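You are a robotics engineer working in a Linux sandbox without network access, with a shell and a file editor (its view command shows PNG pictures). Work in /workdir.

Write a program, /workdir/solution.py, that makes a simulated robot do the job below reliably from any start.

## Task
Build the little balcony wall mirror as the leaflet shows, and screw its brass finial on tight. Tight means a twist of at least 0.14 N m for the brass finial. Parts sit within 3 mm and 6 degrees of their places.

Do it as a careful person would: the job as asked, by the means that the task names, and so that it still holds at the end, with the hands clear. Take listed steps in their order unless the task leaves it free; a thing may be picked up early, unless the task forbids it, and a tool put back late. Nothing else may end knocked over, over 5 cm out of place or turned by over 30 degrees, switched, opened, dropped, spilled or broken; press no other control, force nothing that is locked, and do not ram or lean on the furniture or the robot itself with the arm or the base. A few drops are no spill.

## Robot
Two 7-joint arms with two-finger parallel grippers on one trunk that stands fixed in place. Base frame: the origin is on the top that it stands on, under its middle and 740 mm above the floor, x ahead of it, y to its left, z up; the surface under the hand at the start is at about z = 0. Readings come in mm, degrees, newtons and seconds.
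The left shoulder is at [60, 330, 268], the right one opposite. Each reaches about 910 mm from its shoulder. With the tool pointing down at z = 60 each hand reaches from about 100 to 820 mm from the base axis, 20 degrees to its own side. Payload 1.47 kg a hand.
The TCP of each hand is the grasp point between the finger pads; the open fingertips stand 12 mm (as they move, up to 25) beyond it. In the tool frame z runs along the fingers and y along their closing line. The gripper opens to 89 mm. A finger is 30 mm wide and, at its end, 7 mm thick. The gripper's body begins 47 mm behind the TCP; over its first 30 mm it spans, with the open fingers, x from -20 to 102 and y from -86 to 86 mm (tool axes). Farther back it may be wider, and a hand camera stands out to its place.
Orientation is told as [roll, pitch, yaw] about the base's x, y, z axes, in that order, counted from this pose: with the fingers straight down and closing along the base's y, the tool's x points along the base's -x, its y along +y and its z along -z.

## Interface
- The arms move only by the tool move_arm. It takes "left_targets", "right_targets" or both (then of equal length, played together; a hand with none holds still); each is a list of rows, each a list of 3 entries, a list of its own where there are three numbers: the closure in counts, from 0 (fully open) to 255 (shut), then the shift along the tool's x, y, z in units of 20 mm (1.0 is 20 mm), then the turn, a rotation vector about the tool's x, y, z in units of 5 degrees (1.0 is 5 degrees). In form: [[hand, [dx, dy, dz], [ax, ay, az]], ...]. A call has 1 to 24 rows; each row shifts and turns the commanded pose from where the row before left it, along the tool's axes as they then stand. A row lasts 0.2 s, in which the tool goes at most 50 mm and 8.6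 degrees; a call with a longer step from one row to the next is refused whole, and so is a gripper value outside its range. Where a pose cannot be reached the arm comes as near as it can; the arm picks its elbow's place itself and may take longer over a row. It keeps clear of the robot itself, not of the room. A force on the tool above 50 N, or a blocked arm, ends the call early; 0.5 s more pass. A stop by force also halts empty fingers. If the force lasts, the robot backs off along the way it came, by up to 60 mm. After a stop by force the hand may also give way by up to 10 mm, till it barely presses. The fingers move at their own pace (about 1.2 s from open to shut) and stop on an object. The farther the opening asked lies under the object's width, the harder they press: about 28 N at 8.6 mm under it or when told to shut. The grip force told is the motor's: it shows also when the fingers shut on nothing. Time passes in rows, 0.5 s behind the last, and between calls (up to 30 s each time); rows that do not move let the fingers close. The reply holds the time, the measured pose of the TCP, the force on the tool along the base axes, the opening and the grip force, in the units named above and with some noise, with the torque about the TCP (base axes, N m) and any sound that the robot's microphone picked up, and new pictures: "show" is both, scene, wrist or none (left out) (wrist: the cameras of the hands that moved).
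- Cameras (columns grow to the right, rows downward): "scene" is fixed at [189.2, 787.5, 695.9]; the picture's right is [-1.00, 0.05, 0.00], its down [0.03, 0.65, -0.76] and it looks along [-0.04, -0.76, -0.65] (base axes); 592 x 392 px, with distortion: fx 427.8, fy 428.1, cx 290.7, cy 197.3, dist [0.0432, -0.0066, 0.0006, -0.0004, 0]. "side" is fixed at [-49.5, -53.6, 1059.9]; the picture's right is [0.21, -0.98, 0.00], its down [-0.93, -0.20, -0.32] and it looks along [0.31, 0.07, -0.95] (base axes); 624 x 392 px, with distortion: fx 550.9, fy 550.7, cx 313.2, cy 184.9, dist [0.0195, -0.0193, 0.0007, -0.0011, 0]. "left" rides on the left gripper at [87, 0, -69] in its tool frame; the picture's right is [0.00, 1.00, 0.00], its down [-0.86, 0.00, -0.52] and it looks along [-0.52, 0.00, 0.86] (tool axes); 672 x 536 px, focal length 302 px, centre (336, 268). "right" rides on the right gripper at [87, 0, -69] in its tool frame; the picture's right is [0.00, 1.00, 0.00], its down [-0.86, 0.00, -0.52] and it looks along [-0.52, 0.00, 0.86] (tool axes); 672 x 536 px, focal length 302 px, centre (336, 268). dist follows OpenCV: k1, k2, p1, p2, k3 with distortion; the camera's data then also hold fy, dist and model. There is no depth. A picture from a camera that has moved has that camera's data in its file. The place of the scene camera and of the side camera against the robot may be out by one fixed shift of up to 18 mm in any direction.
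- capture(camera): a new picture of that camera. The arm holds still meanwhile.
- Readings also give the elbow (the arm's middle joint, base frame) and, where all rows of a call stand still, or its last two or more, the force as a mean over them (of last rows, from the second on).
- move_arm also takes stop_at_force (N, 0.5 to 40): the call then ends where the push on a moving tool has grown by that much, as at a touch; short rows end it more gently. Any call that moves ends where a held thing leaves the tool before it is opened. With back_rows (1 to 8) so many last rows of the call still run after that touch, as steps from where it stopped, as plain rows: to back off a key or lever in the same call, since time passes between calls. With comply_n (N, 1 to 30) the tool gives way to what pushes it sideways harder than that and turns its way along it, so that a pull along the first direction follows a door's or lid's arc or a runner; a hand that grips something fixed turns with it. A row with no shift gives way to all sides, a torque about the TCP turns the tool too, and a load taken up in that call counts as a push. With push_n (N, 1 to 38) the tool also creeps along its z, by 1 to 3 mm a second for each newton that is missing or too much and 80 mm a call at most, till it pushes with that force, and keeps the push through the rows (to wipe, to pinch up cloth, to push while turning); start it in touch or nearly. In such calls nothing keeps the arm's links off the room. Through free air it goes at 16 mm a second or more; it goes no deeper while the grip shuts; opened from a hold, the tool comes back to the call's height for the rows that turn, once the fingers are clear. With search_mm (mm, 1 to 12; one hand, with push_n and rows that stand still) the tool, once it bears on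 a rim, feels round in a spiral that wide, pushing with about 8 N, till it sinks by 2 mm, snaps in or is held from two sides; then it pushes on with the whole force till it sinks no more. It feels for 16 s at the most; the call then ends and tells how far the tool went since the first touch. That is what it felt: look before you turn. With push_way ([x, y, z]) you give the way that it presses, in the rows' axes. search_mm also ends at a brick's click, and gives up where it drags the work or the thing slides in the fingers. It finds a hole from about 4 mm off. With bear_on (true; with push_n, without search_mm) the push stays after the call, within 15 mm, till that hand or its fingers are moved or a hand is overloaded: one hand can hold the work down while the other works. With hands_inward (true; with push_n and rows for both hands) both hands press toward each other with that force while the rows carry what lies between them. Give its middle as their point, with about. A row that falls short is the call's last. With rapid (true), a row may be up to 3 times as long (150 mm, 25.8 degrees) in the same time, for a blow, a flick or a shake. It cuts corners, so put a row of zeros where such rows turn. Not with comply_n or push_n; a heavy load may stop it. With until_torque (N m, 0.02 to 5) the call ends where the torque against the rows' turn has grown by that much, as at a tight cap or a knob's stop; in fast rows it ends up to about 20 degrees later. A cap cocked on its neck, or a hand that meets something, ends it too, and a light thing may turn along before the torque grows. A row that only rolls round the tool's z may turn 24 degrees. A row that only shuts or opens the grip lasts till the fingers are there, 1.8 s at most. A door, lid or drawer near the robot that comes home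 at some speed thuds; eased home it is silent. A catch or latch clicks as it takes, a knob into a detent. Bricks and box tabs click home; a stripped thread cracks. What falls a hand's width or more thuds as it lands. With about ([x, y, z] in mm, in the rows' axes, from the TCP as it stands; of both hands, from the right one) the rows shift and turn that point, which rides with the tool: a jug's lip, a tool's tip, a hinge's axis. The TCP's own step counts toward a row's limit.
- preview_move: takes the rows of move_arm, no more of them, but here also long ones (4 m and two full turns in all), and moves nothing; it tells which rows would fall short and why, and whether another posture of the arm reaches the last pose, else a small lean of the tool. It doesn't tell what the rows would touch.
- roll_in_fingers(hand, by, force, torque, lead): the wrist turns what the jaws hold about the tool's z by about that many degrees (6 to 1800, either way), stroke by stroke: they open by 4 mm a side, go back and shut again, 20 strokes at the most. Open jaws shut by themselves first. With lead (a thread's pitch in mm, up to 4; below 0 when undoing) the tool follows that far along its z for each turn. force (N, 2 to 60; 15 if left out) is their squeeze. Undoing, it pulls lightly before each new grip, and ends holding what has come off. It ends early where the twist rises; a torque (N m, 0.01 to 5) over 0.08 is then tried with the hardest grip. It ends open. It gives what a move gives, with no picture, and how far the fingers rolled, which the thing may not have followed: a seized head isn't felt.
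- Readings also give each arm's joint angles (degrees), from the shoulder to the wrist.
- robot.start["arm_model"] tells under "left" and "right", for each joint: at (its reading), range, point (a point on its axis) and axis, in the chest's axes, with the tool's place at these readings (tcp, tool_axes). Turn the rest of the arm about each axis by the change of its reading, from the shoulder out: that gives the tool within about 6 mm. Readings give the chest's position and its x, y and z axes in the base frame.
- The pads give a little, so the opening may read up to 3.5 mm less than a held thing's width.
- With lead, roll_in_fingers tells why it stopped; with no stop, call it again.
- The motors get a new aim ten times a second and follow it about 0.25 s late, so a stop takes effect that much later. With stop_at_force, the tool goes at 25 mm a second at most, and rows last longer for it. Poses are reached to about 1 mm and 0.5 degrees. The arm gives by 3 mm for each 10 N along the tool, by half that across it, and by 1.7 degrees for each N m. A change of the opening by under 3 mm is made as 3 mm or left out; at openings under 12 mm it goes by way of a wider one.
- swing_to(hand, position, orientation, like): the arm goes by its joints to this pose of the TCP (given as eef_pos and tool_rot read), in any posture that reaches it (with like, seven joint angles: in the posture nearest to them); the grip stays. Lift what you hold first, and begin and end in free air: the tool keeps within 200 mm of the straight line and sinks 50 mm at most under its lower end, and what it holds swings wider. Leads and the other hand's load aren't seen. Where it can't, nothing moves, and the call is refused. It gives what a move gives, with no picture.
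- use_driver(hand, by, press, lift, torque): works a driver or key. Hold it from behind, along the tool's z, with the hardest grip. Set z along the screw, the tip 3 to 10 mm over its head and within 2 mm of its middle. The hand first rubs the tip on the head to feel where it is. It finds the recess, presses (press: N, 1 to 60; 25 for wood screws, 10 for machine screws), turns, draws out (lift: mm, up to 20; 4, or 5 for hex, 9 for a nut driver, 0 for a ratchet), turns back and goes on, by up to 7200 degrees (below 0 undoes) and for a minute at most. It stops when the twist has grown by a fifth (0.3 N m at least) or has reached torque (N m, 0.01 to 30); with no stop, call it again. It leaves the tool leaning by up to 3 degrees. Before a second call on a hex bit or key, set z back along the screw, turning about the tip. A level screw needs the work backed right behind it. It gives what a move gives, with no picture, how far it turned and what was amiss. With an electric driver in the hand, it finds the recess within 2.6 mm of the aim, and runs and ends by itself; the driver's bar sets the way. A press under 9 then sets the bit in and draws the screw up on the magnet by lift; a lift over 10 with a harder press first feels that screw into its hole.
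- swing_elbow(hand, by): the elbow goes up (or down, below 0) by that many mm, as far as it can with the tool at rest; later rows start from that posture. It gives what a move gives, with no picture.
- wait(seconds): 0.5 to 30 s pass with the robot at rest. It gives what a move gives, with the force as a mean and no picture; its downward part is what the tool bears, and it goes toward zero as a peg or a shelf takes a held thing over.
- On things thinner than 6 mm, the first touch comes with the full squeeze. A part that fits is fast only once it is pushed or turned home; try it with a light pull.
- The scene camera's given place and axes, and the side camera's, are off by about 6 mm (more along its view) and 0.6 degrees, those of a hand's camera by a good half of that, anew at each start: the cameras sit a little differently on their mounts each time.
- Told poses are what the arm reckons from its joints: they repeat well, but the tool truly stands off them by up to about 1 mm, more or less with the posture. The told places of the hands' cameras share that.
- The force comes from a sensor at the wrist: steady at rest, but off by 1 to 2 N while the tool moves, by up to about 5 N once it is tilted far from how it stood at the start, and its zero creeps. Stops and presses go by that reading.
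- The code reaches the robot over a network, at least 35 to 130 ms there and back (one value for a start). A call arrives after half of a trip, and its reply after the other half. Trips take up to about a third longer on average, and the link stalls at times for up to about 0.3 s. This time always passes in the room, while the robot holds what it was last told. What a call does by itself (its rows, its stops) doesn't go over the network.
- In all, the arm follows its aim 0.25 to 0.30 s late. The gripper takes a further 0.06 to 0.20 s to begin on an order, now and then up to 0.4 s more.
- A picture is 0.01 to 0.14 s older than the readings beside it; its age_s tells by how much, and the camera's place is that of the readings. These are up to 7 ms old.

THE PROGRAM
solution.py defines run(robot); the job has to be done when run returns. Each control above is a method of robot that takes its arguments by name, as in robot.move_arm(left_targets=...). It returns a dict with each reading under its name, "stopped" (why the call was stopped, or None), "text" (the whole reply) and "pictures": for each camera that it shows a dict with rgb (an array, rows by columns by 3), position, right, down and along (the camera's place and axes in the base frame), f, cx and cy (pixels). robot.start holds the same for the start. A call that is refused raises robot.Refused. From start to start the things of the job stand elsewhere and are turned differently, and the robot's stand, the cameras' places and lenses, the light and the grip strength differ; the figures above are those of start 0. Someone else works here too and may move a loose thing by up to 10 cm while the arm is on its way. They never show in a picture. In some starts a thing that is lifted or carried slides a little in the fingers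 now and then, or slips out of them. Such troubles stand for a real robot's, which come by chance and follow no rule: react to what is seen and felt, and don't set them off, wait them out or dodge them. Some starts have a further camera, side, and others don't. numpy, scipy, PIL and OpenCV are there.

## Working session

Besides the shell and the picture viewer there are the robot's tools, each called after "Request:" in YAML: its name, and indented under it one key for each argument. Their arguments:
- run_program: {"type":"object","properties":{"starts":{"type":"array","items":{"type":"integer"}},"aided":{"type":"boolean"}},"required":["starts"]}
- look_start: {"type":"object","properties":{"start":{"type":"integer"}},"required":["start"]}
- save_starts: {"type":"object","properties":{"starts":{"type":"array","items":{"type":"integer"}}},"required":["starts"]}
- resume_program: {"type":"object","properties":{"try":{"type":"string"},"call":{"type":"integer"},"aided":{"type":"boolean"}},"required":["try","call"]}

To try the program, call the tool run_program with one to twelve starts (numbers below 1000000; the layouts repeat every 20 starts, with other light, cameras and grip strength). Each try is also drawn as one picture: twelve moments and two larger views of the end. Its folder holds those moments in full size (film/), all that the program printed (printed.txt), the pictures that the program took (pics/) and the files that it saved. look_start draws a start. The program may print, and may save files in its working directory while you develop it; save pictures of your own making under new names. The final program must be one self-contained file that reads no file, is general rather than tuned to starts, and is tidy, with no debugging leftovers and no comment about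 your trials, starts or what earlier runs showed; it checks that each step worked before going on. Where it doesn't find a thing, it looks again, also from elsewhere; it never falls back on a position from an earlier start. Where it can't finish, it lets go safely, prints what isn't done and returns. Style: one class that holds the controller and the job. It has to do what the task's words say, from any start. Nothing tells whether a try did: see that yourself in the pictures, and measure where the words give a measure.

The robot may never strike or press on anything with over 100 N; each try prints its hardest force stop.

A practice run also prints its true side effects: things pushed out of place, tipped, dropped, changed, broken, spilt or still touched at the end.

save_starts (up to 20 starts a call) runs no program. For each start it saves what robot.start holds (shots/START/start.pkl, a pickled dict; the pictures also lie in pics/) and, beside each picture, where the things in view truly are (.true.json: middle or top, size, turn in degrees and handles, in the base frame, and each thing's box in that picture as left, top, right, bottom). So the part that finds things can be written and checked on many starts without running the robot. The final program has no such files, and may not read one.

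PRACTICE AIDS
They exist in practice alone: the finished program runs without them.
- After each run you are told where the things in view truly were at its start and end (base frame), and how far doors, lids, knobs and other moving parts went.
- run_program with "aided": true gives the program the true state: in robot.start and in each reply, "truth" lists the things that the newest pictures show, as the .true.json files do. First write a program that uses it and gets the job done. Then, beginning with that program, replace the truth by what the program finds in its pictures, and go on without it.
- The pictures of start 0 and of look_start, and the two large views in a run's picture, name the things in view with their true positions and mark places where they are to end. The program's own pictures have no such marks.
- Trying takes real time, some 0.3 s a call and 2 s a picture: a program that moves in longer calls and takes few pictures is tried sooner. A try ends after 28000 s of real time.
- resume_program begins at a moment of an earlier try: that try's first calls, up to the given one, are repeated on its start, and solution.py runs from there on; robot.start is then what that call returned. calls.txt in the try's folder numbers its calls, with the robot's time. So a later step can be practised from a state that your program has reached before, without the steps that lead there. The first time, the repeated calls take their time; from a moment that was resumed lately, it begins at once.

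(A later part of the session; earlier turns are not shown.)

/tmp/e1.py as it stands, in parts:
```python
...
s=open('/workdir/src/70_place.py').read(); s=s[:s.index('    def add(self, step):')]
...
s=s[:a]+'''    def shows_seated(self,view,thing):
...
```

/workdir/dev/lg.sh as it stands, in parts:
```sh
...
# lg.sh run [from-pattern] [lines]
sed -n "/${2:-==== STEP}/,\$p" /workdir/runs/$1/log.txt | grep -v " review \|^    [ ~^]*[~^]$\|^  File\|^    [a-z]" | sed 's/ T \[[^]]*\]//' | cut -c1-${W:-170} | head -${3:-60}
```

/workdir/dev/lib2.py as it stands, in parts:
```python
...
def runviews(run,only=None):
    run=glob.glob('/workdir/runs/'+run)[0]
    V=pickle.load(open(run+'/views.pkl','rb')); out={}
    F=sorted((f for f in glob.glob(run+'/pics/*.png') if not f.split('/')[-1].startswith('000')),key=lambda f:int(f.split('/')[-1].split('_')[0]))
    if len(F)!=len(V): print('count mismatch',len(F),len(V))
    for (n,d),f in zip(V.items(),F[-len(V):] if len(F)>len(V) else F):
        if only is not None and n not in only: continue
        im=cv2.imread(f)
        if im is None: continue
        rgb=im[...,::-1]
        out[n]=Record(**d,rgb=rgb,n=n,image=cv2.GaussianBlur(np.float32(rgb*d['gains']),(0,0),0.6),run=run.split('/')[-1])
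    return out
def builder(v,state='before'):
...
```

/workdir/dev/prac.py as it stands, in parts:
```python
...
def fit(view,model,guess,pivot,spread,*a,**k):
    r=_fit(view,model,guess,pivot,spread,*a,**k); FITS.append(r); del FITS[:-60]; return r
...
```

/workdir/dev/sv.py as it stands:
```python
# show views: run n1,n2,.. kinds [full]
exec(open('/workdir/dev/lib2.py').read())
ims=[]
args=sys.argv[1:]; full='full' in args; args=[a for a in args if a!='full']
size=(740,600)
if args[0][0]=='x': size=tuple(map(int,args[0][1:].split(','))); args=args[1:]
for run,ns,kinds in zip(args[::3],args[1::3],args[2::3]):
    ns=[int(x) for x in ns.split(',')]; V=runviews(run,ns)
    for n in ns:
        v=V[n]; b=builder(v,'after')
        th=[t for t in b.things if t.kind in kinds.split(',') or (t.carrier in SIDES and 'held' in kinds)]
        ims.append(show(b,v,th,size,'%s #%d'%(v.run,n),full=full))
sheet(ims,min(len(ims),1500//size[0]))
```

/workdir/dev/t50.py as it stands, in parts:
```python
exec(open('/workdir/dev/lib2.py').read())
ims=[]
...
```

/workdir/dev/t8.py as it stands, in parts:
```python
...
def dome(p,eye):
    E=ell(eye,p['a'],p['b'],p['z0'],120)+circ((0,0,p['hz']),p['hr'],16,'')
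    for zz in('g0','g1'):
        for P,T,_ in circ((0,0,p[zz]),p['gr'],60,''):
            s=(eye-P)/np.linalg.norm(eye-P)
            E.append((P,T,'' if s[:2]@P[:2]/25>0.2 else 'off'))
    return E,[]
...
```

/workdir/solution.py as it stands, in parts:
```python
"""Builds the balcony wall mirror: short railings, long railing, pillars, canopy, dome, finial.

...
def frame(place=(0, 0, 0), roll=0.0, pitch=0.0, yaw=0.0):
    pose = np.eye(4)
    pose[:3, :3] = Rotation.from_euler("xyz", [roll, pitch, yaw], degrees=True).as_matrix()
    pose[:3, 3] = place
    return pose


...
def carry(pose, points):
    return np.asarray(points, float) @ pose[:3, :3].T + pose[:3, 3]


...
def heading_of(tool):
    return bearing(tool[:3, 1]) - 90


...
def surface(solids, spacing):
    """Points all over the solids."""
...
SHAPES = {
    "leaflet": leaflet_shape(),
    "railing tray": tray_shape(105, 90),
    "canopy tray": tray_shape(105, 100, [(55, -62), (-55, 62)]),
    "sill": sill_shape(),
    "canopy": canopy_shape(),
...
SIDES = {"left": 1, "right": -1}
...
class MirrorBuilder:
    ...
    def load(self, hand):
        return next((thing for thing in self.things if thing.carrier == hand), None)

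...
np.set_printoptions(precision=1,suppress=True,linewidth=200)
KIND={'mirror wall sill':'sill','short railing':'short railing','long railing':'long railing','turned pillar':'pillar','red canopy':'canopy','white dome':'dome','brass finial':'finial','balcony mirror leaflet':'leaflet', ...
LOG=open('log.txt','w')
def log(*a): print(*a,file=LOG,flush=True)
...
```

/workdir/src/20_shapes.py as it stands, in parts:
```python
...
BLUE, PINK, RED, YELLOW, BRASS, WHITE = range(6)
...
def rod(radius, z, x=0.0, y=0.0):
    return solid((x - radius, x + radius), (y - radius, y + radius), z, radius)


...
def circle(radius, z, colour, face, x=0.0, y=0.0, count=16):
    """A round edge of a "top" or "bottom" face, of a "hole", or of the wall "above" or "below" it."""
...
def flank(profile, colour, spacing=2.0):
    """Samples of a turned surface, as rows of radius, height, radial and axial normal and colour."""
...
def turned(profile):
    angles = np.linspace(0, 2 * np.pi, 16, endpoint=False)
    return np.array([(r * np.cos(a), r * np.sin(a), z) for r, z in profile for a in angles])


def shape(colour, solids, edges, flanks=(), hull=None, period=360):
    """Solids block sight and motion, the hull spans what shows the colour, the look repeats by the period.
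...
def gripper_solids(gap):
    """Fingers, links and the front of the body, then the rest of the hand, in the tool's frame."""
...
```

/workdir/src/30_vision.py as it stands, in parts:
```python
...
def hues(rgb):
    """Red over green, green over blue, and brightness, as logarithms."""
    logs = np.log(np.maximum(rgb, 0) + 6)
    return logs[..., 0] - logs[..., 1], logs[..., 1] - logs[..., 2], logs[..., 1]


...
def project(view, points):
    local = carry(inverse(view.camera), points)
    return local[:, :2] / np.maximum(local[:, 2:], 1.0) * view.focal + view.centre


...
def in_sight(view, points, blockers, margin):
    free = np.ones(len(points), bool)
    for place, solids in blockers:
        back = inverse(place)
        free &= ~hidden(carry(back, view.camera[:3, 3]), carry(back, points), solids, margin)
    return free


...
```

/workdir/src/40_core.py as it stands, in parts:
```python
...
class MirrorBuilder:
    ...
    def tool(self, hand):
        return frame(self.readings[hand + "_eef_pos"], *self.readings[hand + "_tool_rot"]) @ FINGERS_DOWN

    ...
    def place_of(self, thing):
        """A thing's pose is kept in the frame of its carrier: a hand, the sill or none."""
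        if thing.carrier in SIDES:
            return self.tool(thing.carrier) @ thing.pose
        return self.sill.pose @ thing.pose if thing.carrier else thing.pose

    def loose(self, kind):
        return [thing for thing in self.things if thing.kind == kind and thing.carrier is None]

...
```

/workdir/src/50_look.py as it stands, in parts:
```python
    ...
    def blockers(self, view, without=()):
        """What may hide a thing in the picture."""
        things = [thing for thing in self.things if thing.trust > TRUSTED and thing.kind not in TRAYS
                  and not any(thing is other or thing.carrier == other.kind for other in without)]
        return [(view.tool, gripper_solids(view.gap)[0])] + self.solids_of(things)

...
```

```bash
cd /workdir; grep -l search_mm runs/*/solution.py | head; cat > dev/t51.py <<'E'
exec(open('/workdir/dev/lib2.py').read())
import re
KIND={'mirror wall sill':'sill','short railing':'short railing','long railing':'long railing','turned pillar':'pillar','red canopy':'canopy','white dome':'dome','brass finial':'finial'}
def cen(k):
    p=surface(SHAPES[k].solids,400.); return (p.min(0)+p.max(0))/2
C={k:cen(k) for k in SHAPES}; C['dome'][2]=14
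kind=sys.argv[1]
for run in sorted(glob.glob('/workdir/runs/029*')+glob.glob('/workdir/runs/032*')):
    V=pickle.load(open(run+'/views.pkl','rb')); L=open(run+'/log.txt').read()
    ns=[int(n) for n in re.findall(r'#(\d+) hold %s.*\n#\d+ sill True'%kind,L)][:2]
    out=''
    for n in ns:
        v=V[n]; nxt=V[min(m for m in V if m>n)]
        held=[p for k,p,c,t in v['after'] if c in SIDES][0]; sill=[p for k,p,c,t in nxt['before'] if k=='sill'][0]
        T={KIND.get(x['name']):x for x in v['truth']}
        if 'sill' not in T or kind not in T: continue
        ts=frame(T['sill']['centre'],yaw=T['sill']['yaw'])@frame(-C['sill'])
        R=frame(yaw=-heading_of(v['tool']))[:3,:3]
        es=R@(carry(sill,(0,0,176))-carry(ts,(0,0,176))); eh=R@(carry(held,C[kind])-T[kind]['centre'])
        out+=' | stud%s held%s diff%s'%(es.round(1),eh.round(1),(es-eh)[:2].round(1))
    print(run.split('/')[-1][:3]+run.split('start')[1].rjust(3),out.replace('  ',' '))
E
python3 dev/t51.py dome
```

```text
runs/012_start5/solution.py
029  1  | stud[-0.5 -0.3 -0.5] held[-0.3 -0.3 -0.5] diff[-0.2 -0.1] | stud[-0.5 -0.6 -0.4] held[ 0.  0.3 -0.6] diff[-0.5 -0.9]
029 10  | stud[ 0.6 0.5 -1.2] held[ 0.8 0.6 -1.1] diff[-0.2 -0.1] | stud[ 0.9 0.6 -0.8] held[ 0.6 0.7 -1.3] diff[ 0.2 -0.1]
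029 11  | stud[ 0.  0.9 -1. ] held[ 1.  0.1 -1.2] diff[-0.9 0.8] | stud[-0.2 0.8 -0.6] held[ 1.5 -0.3 -1.9] diff[-1.7 1.1]
029 12 
029 16  | stud[ 0.2 -0.2 -0.3] held[ 1.  1.1 -0.8] diff[-0.8 -1.3] | stud[ 0.7 -0.8 -0.8] held[ 1.4 0.2 -0.8] diff[-0.7 -1. ]
029  2  | stud[-1.2 -0.3 -0.7] held[ 1.  0.6 -1.1] diff[-2.2 -0.9] | stud[-1.3 -0.2 -0.6] held[ 0.5 0.2 -1.3] diff[-1.8 -0.5]
029  3 
029  4  | stud[ 0.6 0.7 -0. ] held[ 1.7 -0.1 -0.4] diff[-1.1 0.8] | stud[0.6 0.4 0.1] held[ 1.9 0.2 -0.3] diff[-1.3 0.2]
029  5  | stud[-0.3 -0.2 -0.2] held[ 0.9 -0.2 -0.9] diff[-1.2 -0.1] | stud[-0.4 -0. -0.2] held[ 0.4 0. -0.2] diff[-0.7 -0. ]
029  6  | stud[ 0.7 -1.1 -0.1] held[ 1.2 -0.6 -1.4] diff[-0.4 -0.5] | stud[ 0.7 -1.2 -0.1] held[ 1.4 -0.4 -1.4] diff[-0.7 -0.8]
029  8 
029  9  | stud[ 1.3 0.1 -0.5] held[ 1.4 0.4 -1. ] diff[-0.1 -0.3] | stud[ 1. -0.2 0.2] held[ 0.4 0.2 -0.5] diff[ 0.5 -0.4]
032  1  | stud[-1.2 -0.1 -0.2] held[ 0.9 -0.6 -1.1] diff[-2.1 0.4] | stud[-0.9 -0.4 0. ] held[ 1.5 -0.4 -0.8] diff[-2.4 -0.1]
032 12  | stud[-1.2 -0.3 -0.1] held[ 0.7 0.2 -1.1] diff[-1.9 -0.5] | stud[-0.7 -0.1 -0.2] held[ 1.2 -0.5 -0.3] diff[-1.9 0.5]
032 13  | stud[ 0.6 0.8 -0.9] held[ 1.2 0.9 -1.9] diff[-0.5 -0.1] | stud[ 0.3 0.9 -0.3] held[ 0.6 1.3 -1.7] diff[-0.3 -0.3]
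032 14  | stud[-0.8 -1. -0.3] held[ 1.1 0.4 -1. ] diff[-1.8 -1.4] | stud[-0.7 -1.1 -0. ] held[ 1.5 -0.9 -1.1] diff[-2.2 -0.2]
032 15  | stud[ 0.6 -0. -0.8] held[ 0.7 0.5 -0.7] diff[-0.1 -0.6] | stud[ 0.4 -0.2 -0.3] held[ 0.7 1. -0.8] diff[-0.3 -1.2]
032 16 
032 17  | stud[-0.3 1.5 -0.3] held[ 2.2 0.7 -0.6] diff[-2.5 0.8] | stud[-1.3 1.1 0.5] held[ 2.3 0.5 -0.1] diff[-3.5 0.5]
032 18  | stud[ 0.  0.1 -0.3] held[ 2.8 0.6 -1.6] diff[-2.7 -0.5] | stud[-1.  0.3 0.1] held[ 2.9 0.2 -1. ] diff[-3.9 0.1]
032  2  | stud[ 0.1 -0.3 -0.8] held[ 0.4 -0.1 -0.7] diff[-0.2 -0.2] | stud[ 0. -0.3 -0.2] held[ 1.  0.2 -0.7] diff[-0.9 -0.5]
032  3 
032  7  | stud[-1.5 -0.1 -0.2] held[ 0.4 0.2 -1. ] diff[-1.9 -0.3] | stud[-1.6 -0.3 -0.3] held[-0.5 -0.4 -1.4] diff[-1.2 0.1]
032  8  | stud[ 0.1 -0.1 -0.3] held[ 0.8 0.2 -1.2] diff[-0.7 -0.4] | stud[ 0.2 -0.1 -0.4] held[ 1.5 -0.3 -1.5] diff[-1.3 0.2]
```

```bash
cd /workdir; python3 dev/sv.py x500,480 032_start17 312,315 held 032_start18 281,277 held 032_start2 $(grep "hold dome" runs/032_start2/log.txt | head -2 | tail -1 | cut -d' ' -f1 | tr -d '#') held 029_start4 $(grep "hold dome" runs/029_start4/log.txt | head -2 | tail -1 | cut -d' ' -f1 | tr -d '#') held; sed -n '/def overlay/,/def loadview/p' dev/lib.py
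```

```text
def overlay(view,items,size=(480,400),label='',pad=14,full=False):
    # items: (model,pose,blockers)
    allp=[];dots=[]
    for m,p,b in items:
        rows,_=visible_contour(view,m,p,b)
        if len(rows)==0: continue
        uv=project(view,rows[:,:3]); n=(rows[:,3:6]@view.camera[:3,:3])[:,:2]; n/=norm(n,axis=1,keepdims=True)
        off,sc=find_edges(view,uv,n,rows[:,6],rows[:,7],2)
        allp.append(uv); dots+=list(zip(uv,(sc>0.2)&(np.abs(off)<0.9)))
    H,W=view.image.shape[:2]
    if allp and not full:
        uv=np.vstack(allp); lo=np.maximum(uv.min(0)-pad,0).astype(int); hi=np.minimum(uv.max(0)+pad,[W,H]).astype(int)
    else: lo=np.array([0,0]);hi=np.array([W,H])
    S=min(size[0]/(hi[0]-lo[0]),size[1]/(hi[1]-lo[1]))*0.995
    im=cv2.resize(np.clip(view.image[lo[1]:hi[1],lo[0]:hi[0],::-1],0,255).astype(np.uint8),None,fx=S,fy=S,interpolation=cv2.INTER_CUBIC)
    for q,g in dots: cv2.circle(im,tuple((((q-lo+0.5)*S-0.5)*16).astype(int).tolist()),16,(0,255,0) if g else (255,0,255),-1,cv2.LINE_AA,4)
    o=np.zeros((size[1],size[0],3),np.uint8); o[:im.shape[0],:im.shape[1]]=im[::-1,::-1]
    cv2.putText(o,label,(3,14),0,0.45,(0,0,0),3); cv2.putText(o,label,(3,14),0,0.45,(255,255,255),1); return o
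def sheet(ims,cols,name='a'):
    ims=list(ims)
    while len(ims)%cols: ims.append(ims[0]*0)
    cv2.imwrite('/workdir/pics/'+name+'.png',np.vstack([np.hstack(ims[i:i+cols]) for i in range(0,len(ims),cols)]))
KIND={'mirror wall sill':'sill','short railing':'short railing','long railing':'long railing','turned pillar':'pillar','red canopy':'canopy','white dome':'dome','brass finial':'finial','balcony mirror leaflet':'leaflet','canopy tray':'canopy tray','railing tray':'railing tray'}
def truepose(t):
    k=KIND[t['name']]; h=t['size'][2]/2
    if k=='leaflet': return k,frame(np.array(t['centre'])*[1,1,0],yaw=t['yaw'])@frame((0,-96,0),roll=58)
    T=frame(t['centre'],0,t['tilt'],t['yaw'])@frame((0,{'sill':11,'canopy':7}.get(k,0),-h))
    return k,T
def loadview(f):
```

View /workdir/pics/a.png

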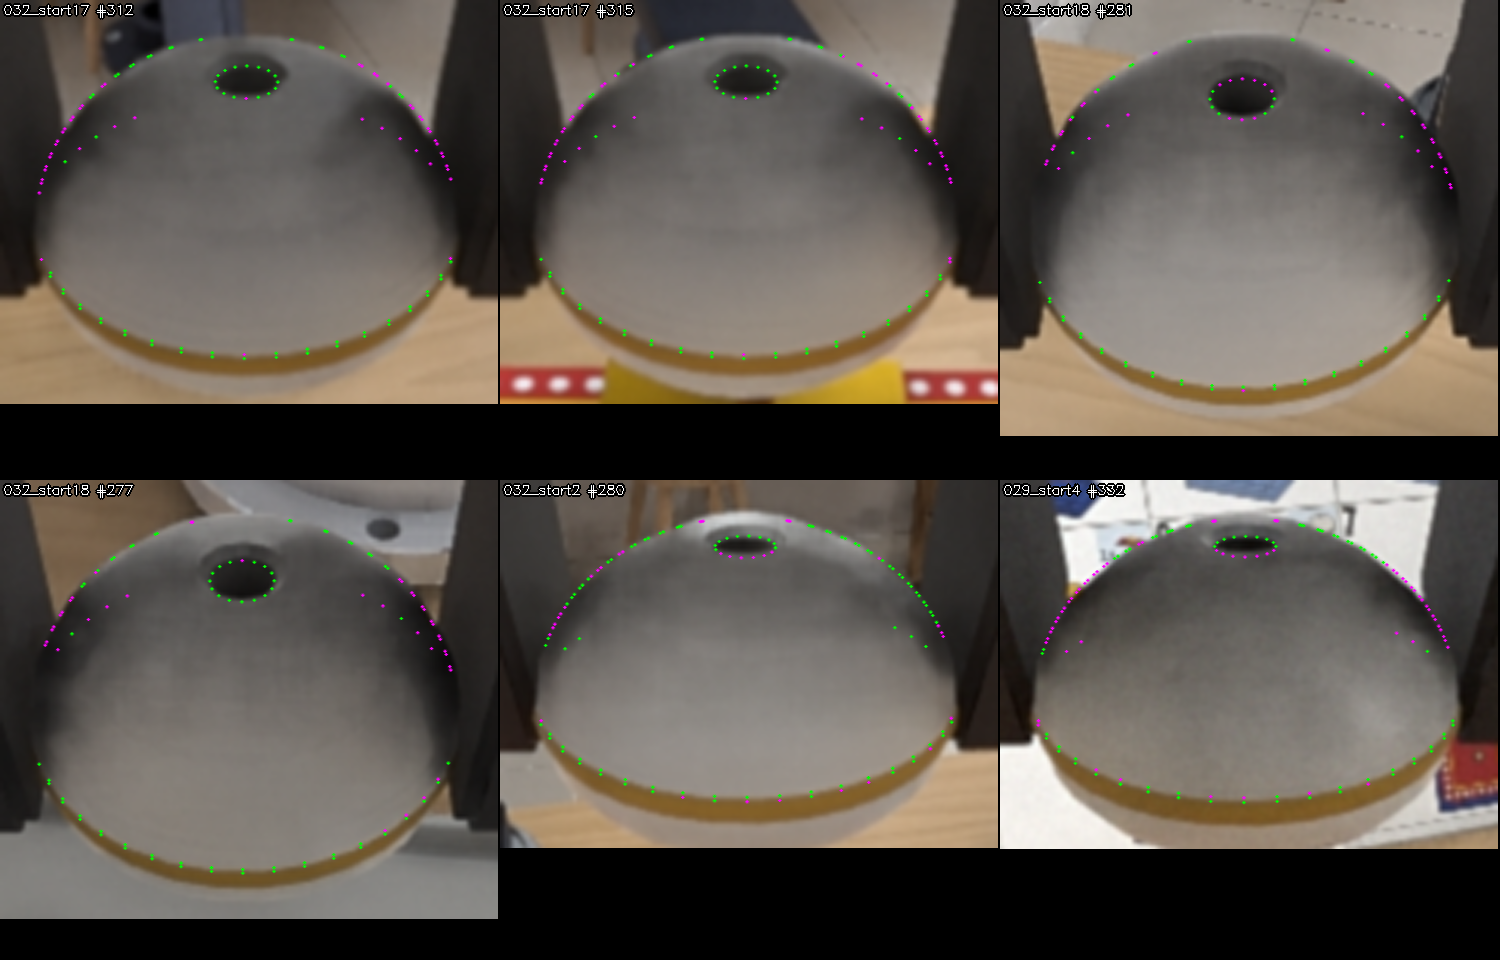

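```bash
cd /workdir; cat > dev/t52.py <<'E'
exec(open('/workdir/dev/lib2.py').read())
import re,os
KIND={'mirror wall sill':'sill','white dome':'dome'}
if not os.path.exists('/tmp/dome.pkl'):
    D=[]
    for run in sorted(glob.glob('/workdir/runs/029*')+glob.glob('/workdir/runs/032*')):
        V=pickle.load(open(run+'/views.pkl','rb')); L=open(run+'/log.txt').read()
        ns=[int(n) for n in re.findall(r'#(\d+) hold dome',L)][:3]
        if len(ns)<3: continue
        ns=[m for m in V if m<ns[0]][-2:]+ns
        W=runviews(run.split('/')[-1],ns); D.append([W[n] for n in ns])
    pickle.dump(D,open('/tmp/dome.pkl','wb'))
D=pickle.load(open('/tmp/dome.pkl','rb'))
def tr(v):
    T=[x for x in v.truth if 'dome' in x['name']]; return np.array(T[0]['centre']) if T else None
if __name__=='__main__':
  A=[]
  for vs in D:
    row=[]
    for v in vs:
        b=builder(v,'after'); t=b.loose('dome') or [x for x in b.things if x.kind=='dome']; t=t[0]; p=b.place_of(t)
        R=frame(yaw=-heading_of(v.tool))[:3,:3]
        r=fit(v,SHAPES['dome'],p,frame(carry(p,(0,0,14))),(3,3,3,.1,.1,1),b.blockers(v,[t]))
        row+=[(R@(carry(p,(0,0,14))-tr(v)))[[0,2]],(R@(carry(r.pose,(0,0,14))-tr(v)))[[0,2]],[r.change[6]]]
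    A.append(np.concatenate(row)); print(v.run[1:3],v.run.split('start')[1].rjust(2),'%3.0f'%np.degrees(np.arcsin(v.tool[2,0])),' '.join('%4.1f'%x+(' |' if i%5==4 else '') for i,x in enumerate(A[-1][:20])))
  print(np.mean(A,0).reshape(-1,5)); print(np.std(A,0).reshape(-1,5))
E
python3 dev/t52.py
```

```text
29  1 -10  0.8 -0.4  1.3 -1.4  0.1 |  1.2 -0.2  1.2 -0.2 -0.1 |  0.9 -1.1  1.9 -1.9  0.0 | -0.3 -0.5  0.5 -1.2 -0.0 |
29 10  -0  0.3 -0.9  0.9 -2.4  0.1 |  0.5 -1.3  0.9 -1.8  0.1 |  1.0 -0.6  1.4 -1.0 -0.0 |  0.8 -1.1  1.4 -1.6 -0.1 |
29 11  -0  0.2 -0.6  0.7 -1.8  0.2 |  1.7 -1.2  2.0 -1.6  0.2 |  1.7 -1.5  2.0 -1.7  0.0 |  1.0 -1.2  1.3 -1.6 -0.0 |
29 16 -20 -0.2 -1.3  0.7 -2.9  0.2 |  0.8 -1.4  1.0 -1.6  0.3 |  1.6 -1.4  1.8 -1.5  0.2 |  1.0 -0.8  0.8 -0.6  0.1 |
29  2 -21  1.1 -1.2  1.8 -2.3  0.1 |  1.6 -1.6  1.9 -1.8  0.1 |  1.4 -0.6  1.7 -0.8  0.1 |  1.0 -1.1  1.5 -1.3  0.3 |
29  4 -21  0.9 -1.3  1.5 -2.2  0.1 |  1.2 -1.0  1.3 -1.1  0.2 |  1.9 -0.8  2.3 -0.9  0.0 |  1.7 -0.4  2.0 -0.5  0.1 |
29  5 -21  0.7 -0.4  0.6 -0.2 -0.0 |  0.5 -0.7  0.6 -0.8  0.2 |  0.7 -0.2  1.4 -0.5 -0.0 |  0.9 -0.9  1.4 -1.1  0.2 |
29  6  -0  1.3 -1.0  2.0 -2.5  0.1 |  1.5 -1.2  1.7 -1.4  0.1 |  2.0 -1.6  1.9 -1.5 -0.1 |  1.2 -1.4  1.1 -1.3 -0.0 |
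29  9  -0  0.4 -0.8  0.8 -1.8  0.1 |  0.6 -1.4  0.9 -1.8  0.1 |  1.2 -1.7  1.6 -2.1  0.0 |  1.4 -1.0  1.9 -1.5 -0.1 |
32  1 -20  0.3 -1.6  1.2 -3.0  0.1 |  1.0 -1.6  1.2 -1.8  0.1 |  1.1 -0.7  1.3 -0.8  0.1 |  0.9 -1.1  0.6 -0.9 -0.1 |
32 12 -10  0.2 -1.2  0.7 -2.3 -0.0 |  0.6 -1.0  0.8 -1.2  0.0 |  0.8 -0.7  1.3 -1.1 -0.1 |  0.7 -1.1  1.2 -1.5 -0.0 |
32 13  -0  0.2 -0.5  0.8 -1.9 -0.0 |  0.5 -1.7  0.8 -2.1  0.1 |  0.9 -2.2  1.1 -2.3  0.0 |  1.2 -1.9  1.3 -2.0 -0.0 |
32 14 -10  1.7 -0.8  2.2 -1.7  0.1 |  1.6 -1.1  1.8 -1.3  0.1 |  0.8 -1.2  1.2 -1.5 -0.1 |  1.1 -1.0  1.4 -1.2 -0.0 |
32 15  -0  0.8 -0.3  1.0 -0.9  0.1 |  1.1 -0.7  1.3 -1.0  0.1 |  1.1 -1.4  1.9 -2.2  0.0 |  0.7 -0.7  1.4 -1.4  0.1 |
32 17 -11  2.2 -0.6  2.9 -2.1  0.1 |  1.7 -0.5  2.0 -0.9  0.1 |  1.1 -0.6  1.6 -1.0  0.0 |  2.2 -0.6  2.5 -0.8  0.2 |
32 18  -1  1.6 -0.6  2.1 -1.7  0.1 |  1.9 -0.8  2.0 -1.0  0.1 |  2.4 -1.7  1.9 -1.1 -0.0 |  2.8 -1.6  2.3 -1.0 -0.1 |
32  2 -20  1.2 -1.2  1.7 -2.2  0.1 |  1.4 -1.0  1.5 -1.1  0.1 |  1.0 -0.7  1.7 -1.0 -0.2 |  0.4 -0.7  1.1 -0.9  0.3 |
32  7  -0  1.6 -0.6  1.9 -1.4  0.0 |  2.1 -1.1  2.4 -1.4  0.1 |  1.4 -1.3  2.1 -1.9 -0.1 |  0.4 -1.0  1.0 -1.6 -0.1 |
32  8 -11  0.3 -0.9  1.0 -2.5  0.1 |  1.0 -1.6  1.2 -1.8  0.1 |  1.0 -1.4  1.3 -1.6 -0.1 |  0.8 -1.2  1.0 -1.4 -0.0 |
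[[ 0.82 -0.86  1.35 -1.96  0.09]
 [ 1.18 -1.1   1.39 -1.35  0.1 ]
 [ 1.26 -1.13  1.65 -1.39 -0.01]
 [ 1.04 -1.02  1.36 -1.24  0.04]
 [ 1.09 -0.92  1.43 -1.15  0.05]]
[[0.63 0.35 0.64 0.65 0.07]
 [0.5  0.39 0.5  0.45 0.08]
 [0.46 0.5  0.34 0.52 0.08]
 [0.65 0.36 0.51 0.36 0.12]
 [0.78 0.52 0.59 0.56 0.12]]
```

```bash
cd /workdir; cat > dev/t53.py <<'E'
exec(open('/workdir/dev/lib2.py').read())
for run in sorted(glob.glob('/workdir/runs/029*')+glob.glob('/workdir/runs/032*')):
    ns=list(pickle.load(open(run+'/views.pkl','rb')))[:3]
    V=runviews(run.split('/')[-1],ns); out=[]
    for v in list(V.values())[1:2]:
        ys=np.arange(-560,-960,-20); P=np.array([(x,y,0) for y in ys for x in range(160,441,20)],float)
        px=project(v,P); ok=((px>2)&(px<(670,500))).all(1)&in_sight(v,P,[(v.tool,gripper_solids(v.gap)[0])],8)
        px=px.clip(0,(671,535)).astype(int); w,d,l=hues(cv2.blur(v.image,(3,3))[px[:,1],px[:,0]])
        s=np.where(ok,w+d,np.nan).reshape(len(ys),-1)
        out.append(' '.join('%2.0f'%(100*np.nanmedian(r)) if np.isfinite(r).sum()>3 else ' .' for r in s))
    print(run.split('/')[-1][1:3],run.split('start')[1].rjust(2),' | '.join(out))
print('     ',' '.join('%2d'%(-y/10) for y in ys))
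E
python3 dev/t53.py 2>/dev/null
```

```text
29  1 41 42 41 42 43 -2  2  3  4  5  .  .  .  .  .  .  .  .  .  .
29 10 42 43 43 42 42 42 42 41 41 42  .  .  .  .  .  .  .  .  .  .
29 11 43 43 43 43 43 43 44 24  5  5  .  .  .  .  .  .  .  .  .  .
29 12 46 46 45 47 46  1  6  7  7  7  .  .  .  .  .  .  .  .  .  .
29 16 42 43 43 43 43 43 44 43 43 43 42  .  .  .  .  .  .  .  .  .
29  2 45 45 45 45 45 45 46 36  4  6  .  .  .  .  .  .  .  .  .  .
```

```bash
cd /workdir; sed -i "s#glob.glob('/workdir/runs/029\*')+glob.glob('/workdir/runs/032\*')#glob.glob('/workdir/runs/029_start[4569]')+glob.glob('/workdir/runs/032*')#; s#ys=np.arange(-560,-960,-20)#ys=np.arange(-620,-800,-10)#; s#\[1:2\]#[0:2]#" dev/t53.py; python3 dev/t53.py 2>&1 | grep -v Warn | tail -18
```

```text
29  4 40 41 41 41 41 41 41 41 41 41 41 41 41 10 -4 -0  .  . | 41 42 42 41 41 41 41 41 41 41 40 41 42  .  .  .  .  .
29  5 44 44 43 43 44 44 44 43 43 44 43 44 43  9 -0  2  2  2 | 44 44 43 44 44 44 44 43 42 43 41 42 44 27  .  .  .  .
29  6 42 42 42 -1  0  3  2  3  3  3  3  4  3  4  3  3  .  . | 42 42 43 21 -2  1  2  2  3  3  3  3  3  .  .  .  .  .
29  9 42 43 44 12 -2  1  0  1  1  1  1  1  1  1  1  1  .  . | 44 44 43 20 -3  1  3  4  6  7  7  7  8  9  .  .  .  .
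32  1 41 42 43  2 -1  2  3  3  3  3  3  3  3  4  3  3  3  . | 42 42 43 23 -2  0  2  2  3  4  4  4  5  5  .  .  .  .
32 12 46 46 47 19  3  6  6  7  7  7  7  7  7  7  6  6  .  . | 47 47 47 27  1  4  6  6  7  8  7  8  7  8  .  .  .  .
32 13 42 42 41 41 41 42 43 43 17 -3  0  1  2  1  1  1  .  . | 43 43 42 42 42 42 42 43 36 -1  2  6  6  6  .  .  .  .
32 14 44 45 45  8  2  5  5  4  4  5  4  4  4  5  4  .  .  . | 45 45 44 25  1  4  5  5  6  6  7  7  8  8  .  .  .  .
32 15 43 43 44 44 44 44 44 44 44 44 45 45 44  6 -0  1  2  . | 45 45 45 45 45 45 45 44 44 44 45 45 45 14  .  .  .  .
32 16 44 44 44 44 44 44 44 44 44 44 44 45 44 45 45 44  .  . | 43 43 43 43 43 43 43 43 43 43 43 43 43 42  .  .  .  .
32 17 44 44 43 44 43 43 43 44 45 44 44 43 43 43 43 43 42  . | 44 44 44 44 44 44 44 44 44 43 43 43 44  .  .  .  .  .
32 18 43 42 43 42 43 42 42 42 42 42 42 42 42 42 42 42 41  . | 42 43 42 42 42 42 42 42 42 42 42 42 41 41  .  .  .  .
32  2 44 44 44 44 44 44 45 45 10  0  1  1  2  2  2  2  2  . | 45 45 45 45 45 46 46 47 35  2  4  6  6  6  .  .  .  .
32  3 45 45 45 45 45 45 45 46 46 45 44 44 44 44 44 44  .  . | 45 45 45 44 44 44 44 45 45 44 44 44 44  .  .  .  .  .
32  7 44 44 42 42 43 44 44 44  3  0  3  3  3  3  3  3  .  . | 44 45 45 44 44 45 46 46 17  1  4  6  6  6  6  .  .  .
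32  8 42 42 42 43 42 43 43 43 43 43 43 43 41  4 -0  1  1  . | 43 43 43 43 43 43 44 43 43 42 42 42 42  .  .  .  .  .
      62 63 64 65 66 67 68 69 70 71 72 73 74 75 76 77 78 79
```

```bash
cd /workdir; cat dev/ed.py; rm -rf src_032; cp -r src src_032; cat > dev/t54.py <<'E'
__name__='x'
exec(open('/workdir/dev/t52.py').read())
def dome(R,zc,H,zh,rh,zb,Rb):
    angles = np.radians(np.arange(3, 76, 3))
    profile = list(zip(R * np.cos(angles), zc + H * np.sin(angles)))
    rows = circle(rh, zh, WHITE, "hole") + circle(R, zb, WHITE, "above", count=48)
    rows += circle(Rb, zb-0.5, WHITE, "top", count=48)
    solids = [rod(24.2, (4, 10.5)), rod(18, (0, 22)), rod(8, (0, 26))]
    return shape(WHITE, solids, rows, flank(profile, WHITE, 0.5), turned(profile + [(18, 0)]), period=0)
S=[]
for vs in D:
    for v in vs:
        b=builder(v,'after'); t=[x for x in b.things if x.kind=='dome'][0]; S.append((v,b.place_of(t),b.blockers(v,[t]),frame(yaw=-heading_of(v.tool))[:3,:3]))
def ev(q):
    m=dome(*q); E=[]
    for v,p,bl,R in S:
        r=fit(v,m,p,frame(carry(p,(0,0,14))),(3,3,3,.1,.1,1),bl,(5,3,2,2)); E.append(np.r_[R@(carry(r.pose,(0,0,14))-tr(v)),r.match,r.change[6]])
    E=np.array(E).reshape(-1,5,5); print(q,'far',E[:,0].mean(0),'near',E[:,1].mean(0),'held',E[:,2:].mean((0,1)),'sd',E[:,2:].std((0,1))[:3])
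for q in [(25.1,8.8,19.9,27.2,3.35,11,25.2),(24.8,8.8,19.6,26.9,3.35,11,24.9),(24.7,9,19.5,27.2,3.35,11,24.8),(24.7,9,19.5,26.7,3.35,11,24.8),(24.7,9,19.3,27,3.5,11.3,24.8),(24.7,9,19.3,27,3.5,10.7,24.8),(24.7,9.5,18.8,27,3.5,11,24.8),(24.6,9,19.2,27,3.5,11,24.6)]: ev(q)
E
python3 dev/t54.py
```

```text
def sub(path,old,new):
    path='/workdir/src/'+[f for f in __import__('os').listdir('/workdir/src') if f.startswith(path)][0] if path[0].isdigit() else path
    s=open(path).read(); assert s.count(old)==1,(path,old,s.count(old)); open(path,'w').write(s.replace(old,new))
(25.1, 8.8, 19.9, 27.2, 3.35, 11, 25.2) far [ 1.34  0.13 -1.95  0.85  0.08] near [ 1.39  0.04 -1.35  0.87  0.1 ] held [ 1.48  0.1  -1.26  0.74  0.03] sd [0.5  0.54 0.5 ]
(24.8, 8.8, 19.6, 26.9, 3.35, 11, 24.9) far [ 0.44  0.13 -0.16  0.86  0.16] near [ 0.32  0.04 -0.13  0.88  0.14] held [ 0.25  0.1  -0.29  0.72  0.05] sd [0.54 0.54 0.43]
(24.7, 9, 19.5, 27.2, 3.35, 11, 24.8) far [0.21 0.13 0.16 0.84 0.19] near [ 0.15  0.04 -0.07  0.87  0.17] held [ 0.24  0.1  -0.44  0.72  0.13] sd [0.55 0.54 0.44]
(24.7, 9, 19.5, 26.7, 3.35, 11, 24.8) far [0.13 0.12 0.41 0.86 0.15] near [-0.03  0.04  0.21  0.88  0.07] held [-0.14  0.1  -0.08  0.7  -0.09] sd [0.59 0.54 0.43]
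(24.7, 9, 19.3, 27, 3.5, 11.3, 24.8) far [ 0.3   0.12 -0.06  0.87  0.29] near [ 0.08  0.04 -0.02  0.88  0.29] held [-0.19  0.09 -0.14  0.71  0.19] sd [0.6  0.54 0.43]
(24.7, 9, 19.3, 27, 3.5, 10.7, 24.8) far [ 0.42  0.13 -0.05  0.83  0.23] near [ 0.43  0.04 -0.18  0.86  0.24] held [ 0.6   0.1  -0.51  0.72  0.21] sd [0.55 0.54 0.48]
(24.7, 9.5, 18.8, 27, 3.5, 11, 24.8) far [ 0.51  0.12 -0.53  0.84  0.26] near [ 0.44  0.04 -0.41  0.87  0.25] held [ 0.31  0.1  -0.47  0.71  0.13] sd [0.53 0.54 0.46]
(24.6, 9, 19.2, 27, 3.5, 11, 24.6) far [-0.04  0.12  0.68  0.84  0.3 ] near [-0.18  0.04  0.37  0.87  0.28] held [-0.22  0.09 -0.03  0.71  0.25] sd [0.59 0.53 0.44]
```

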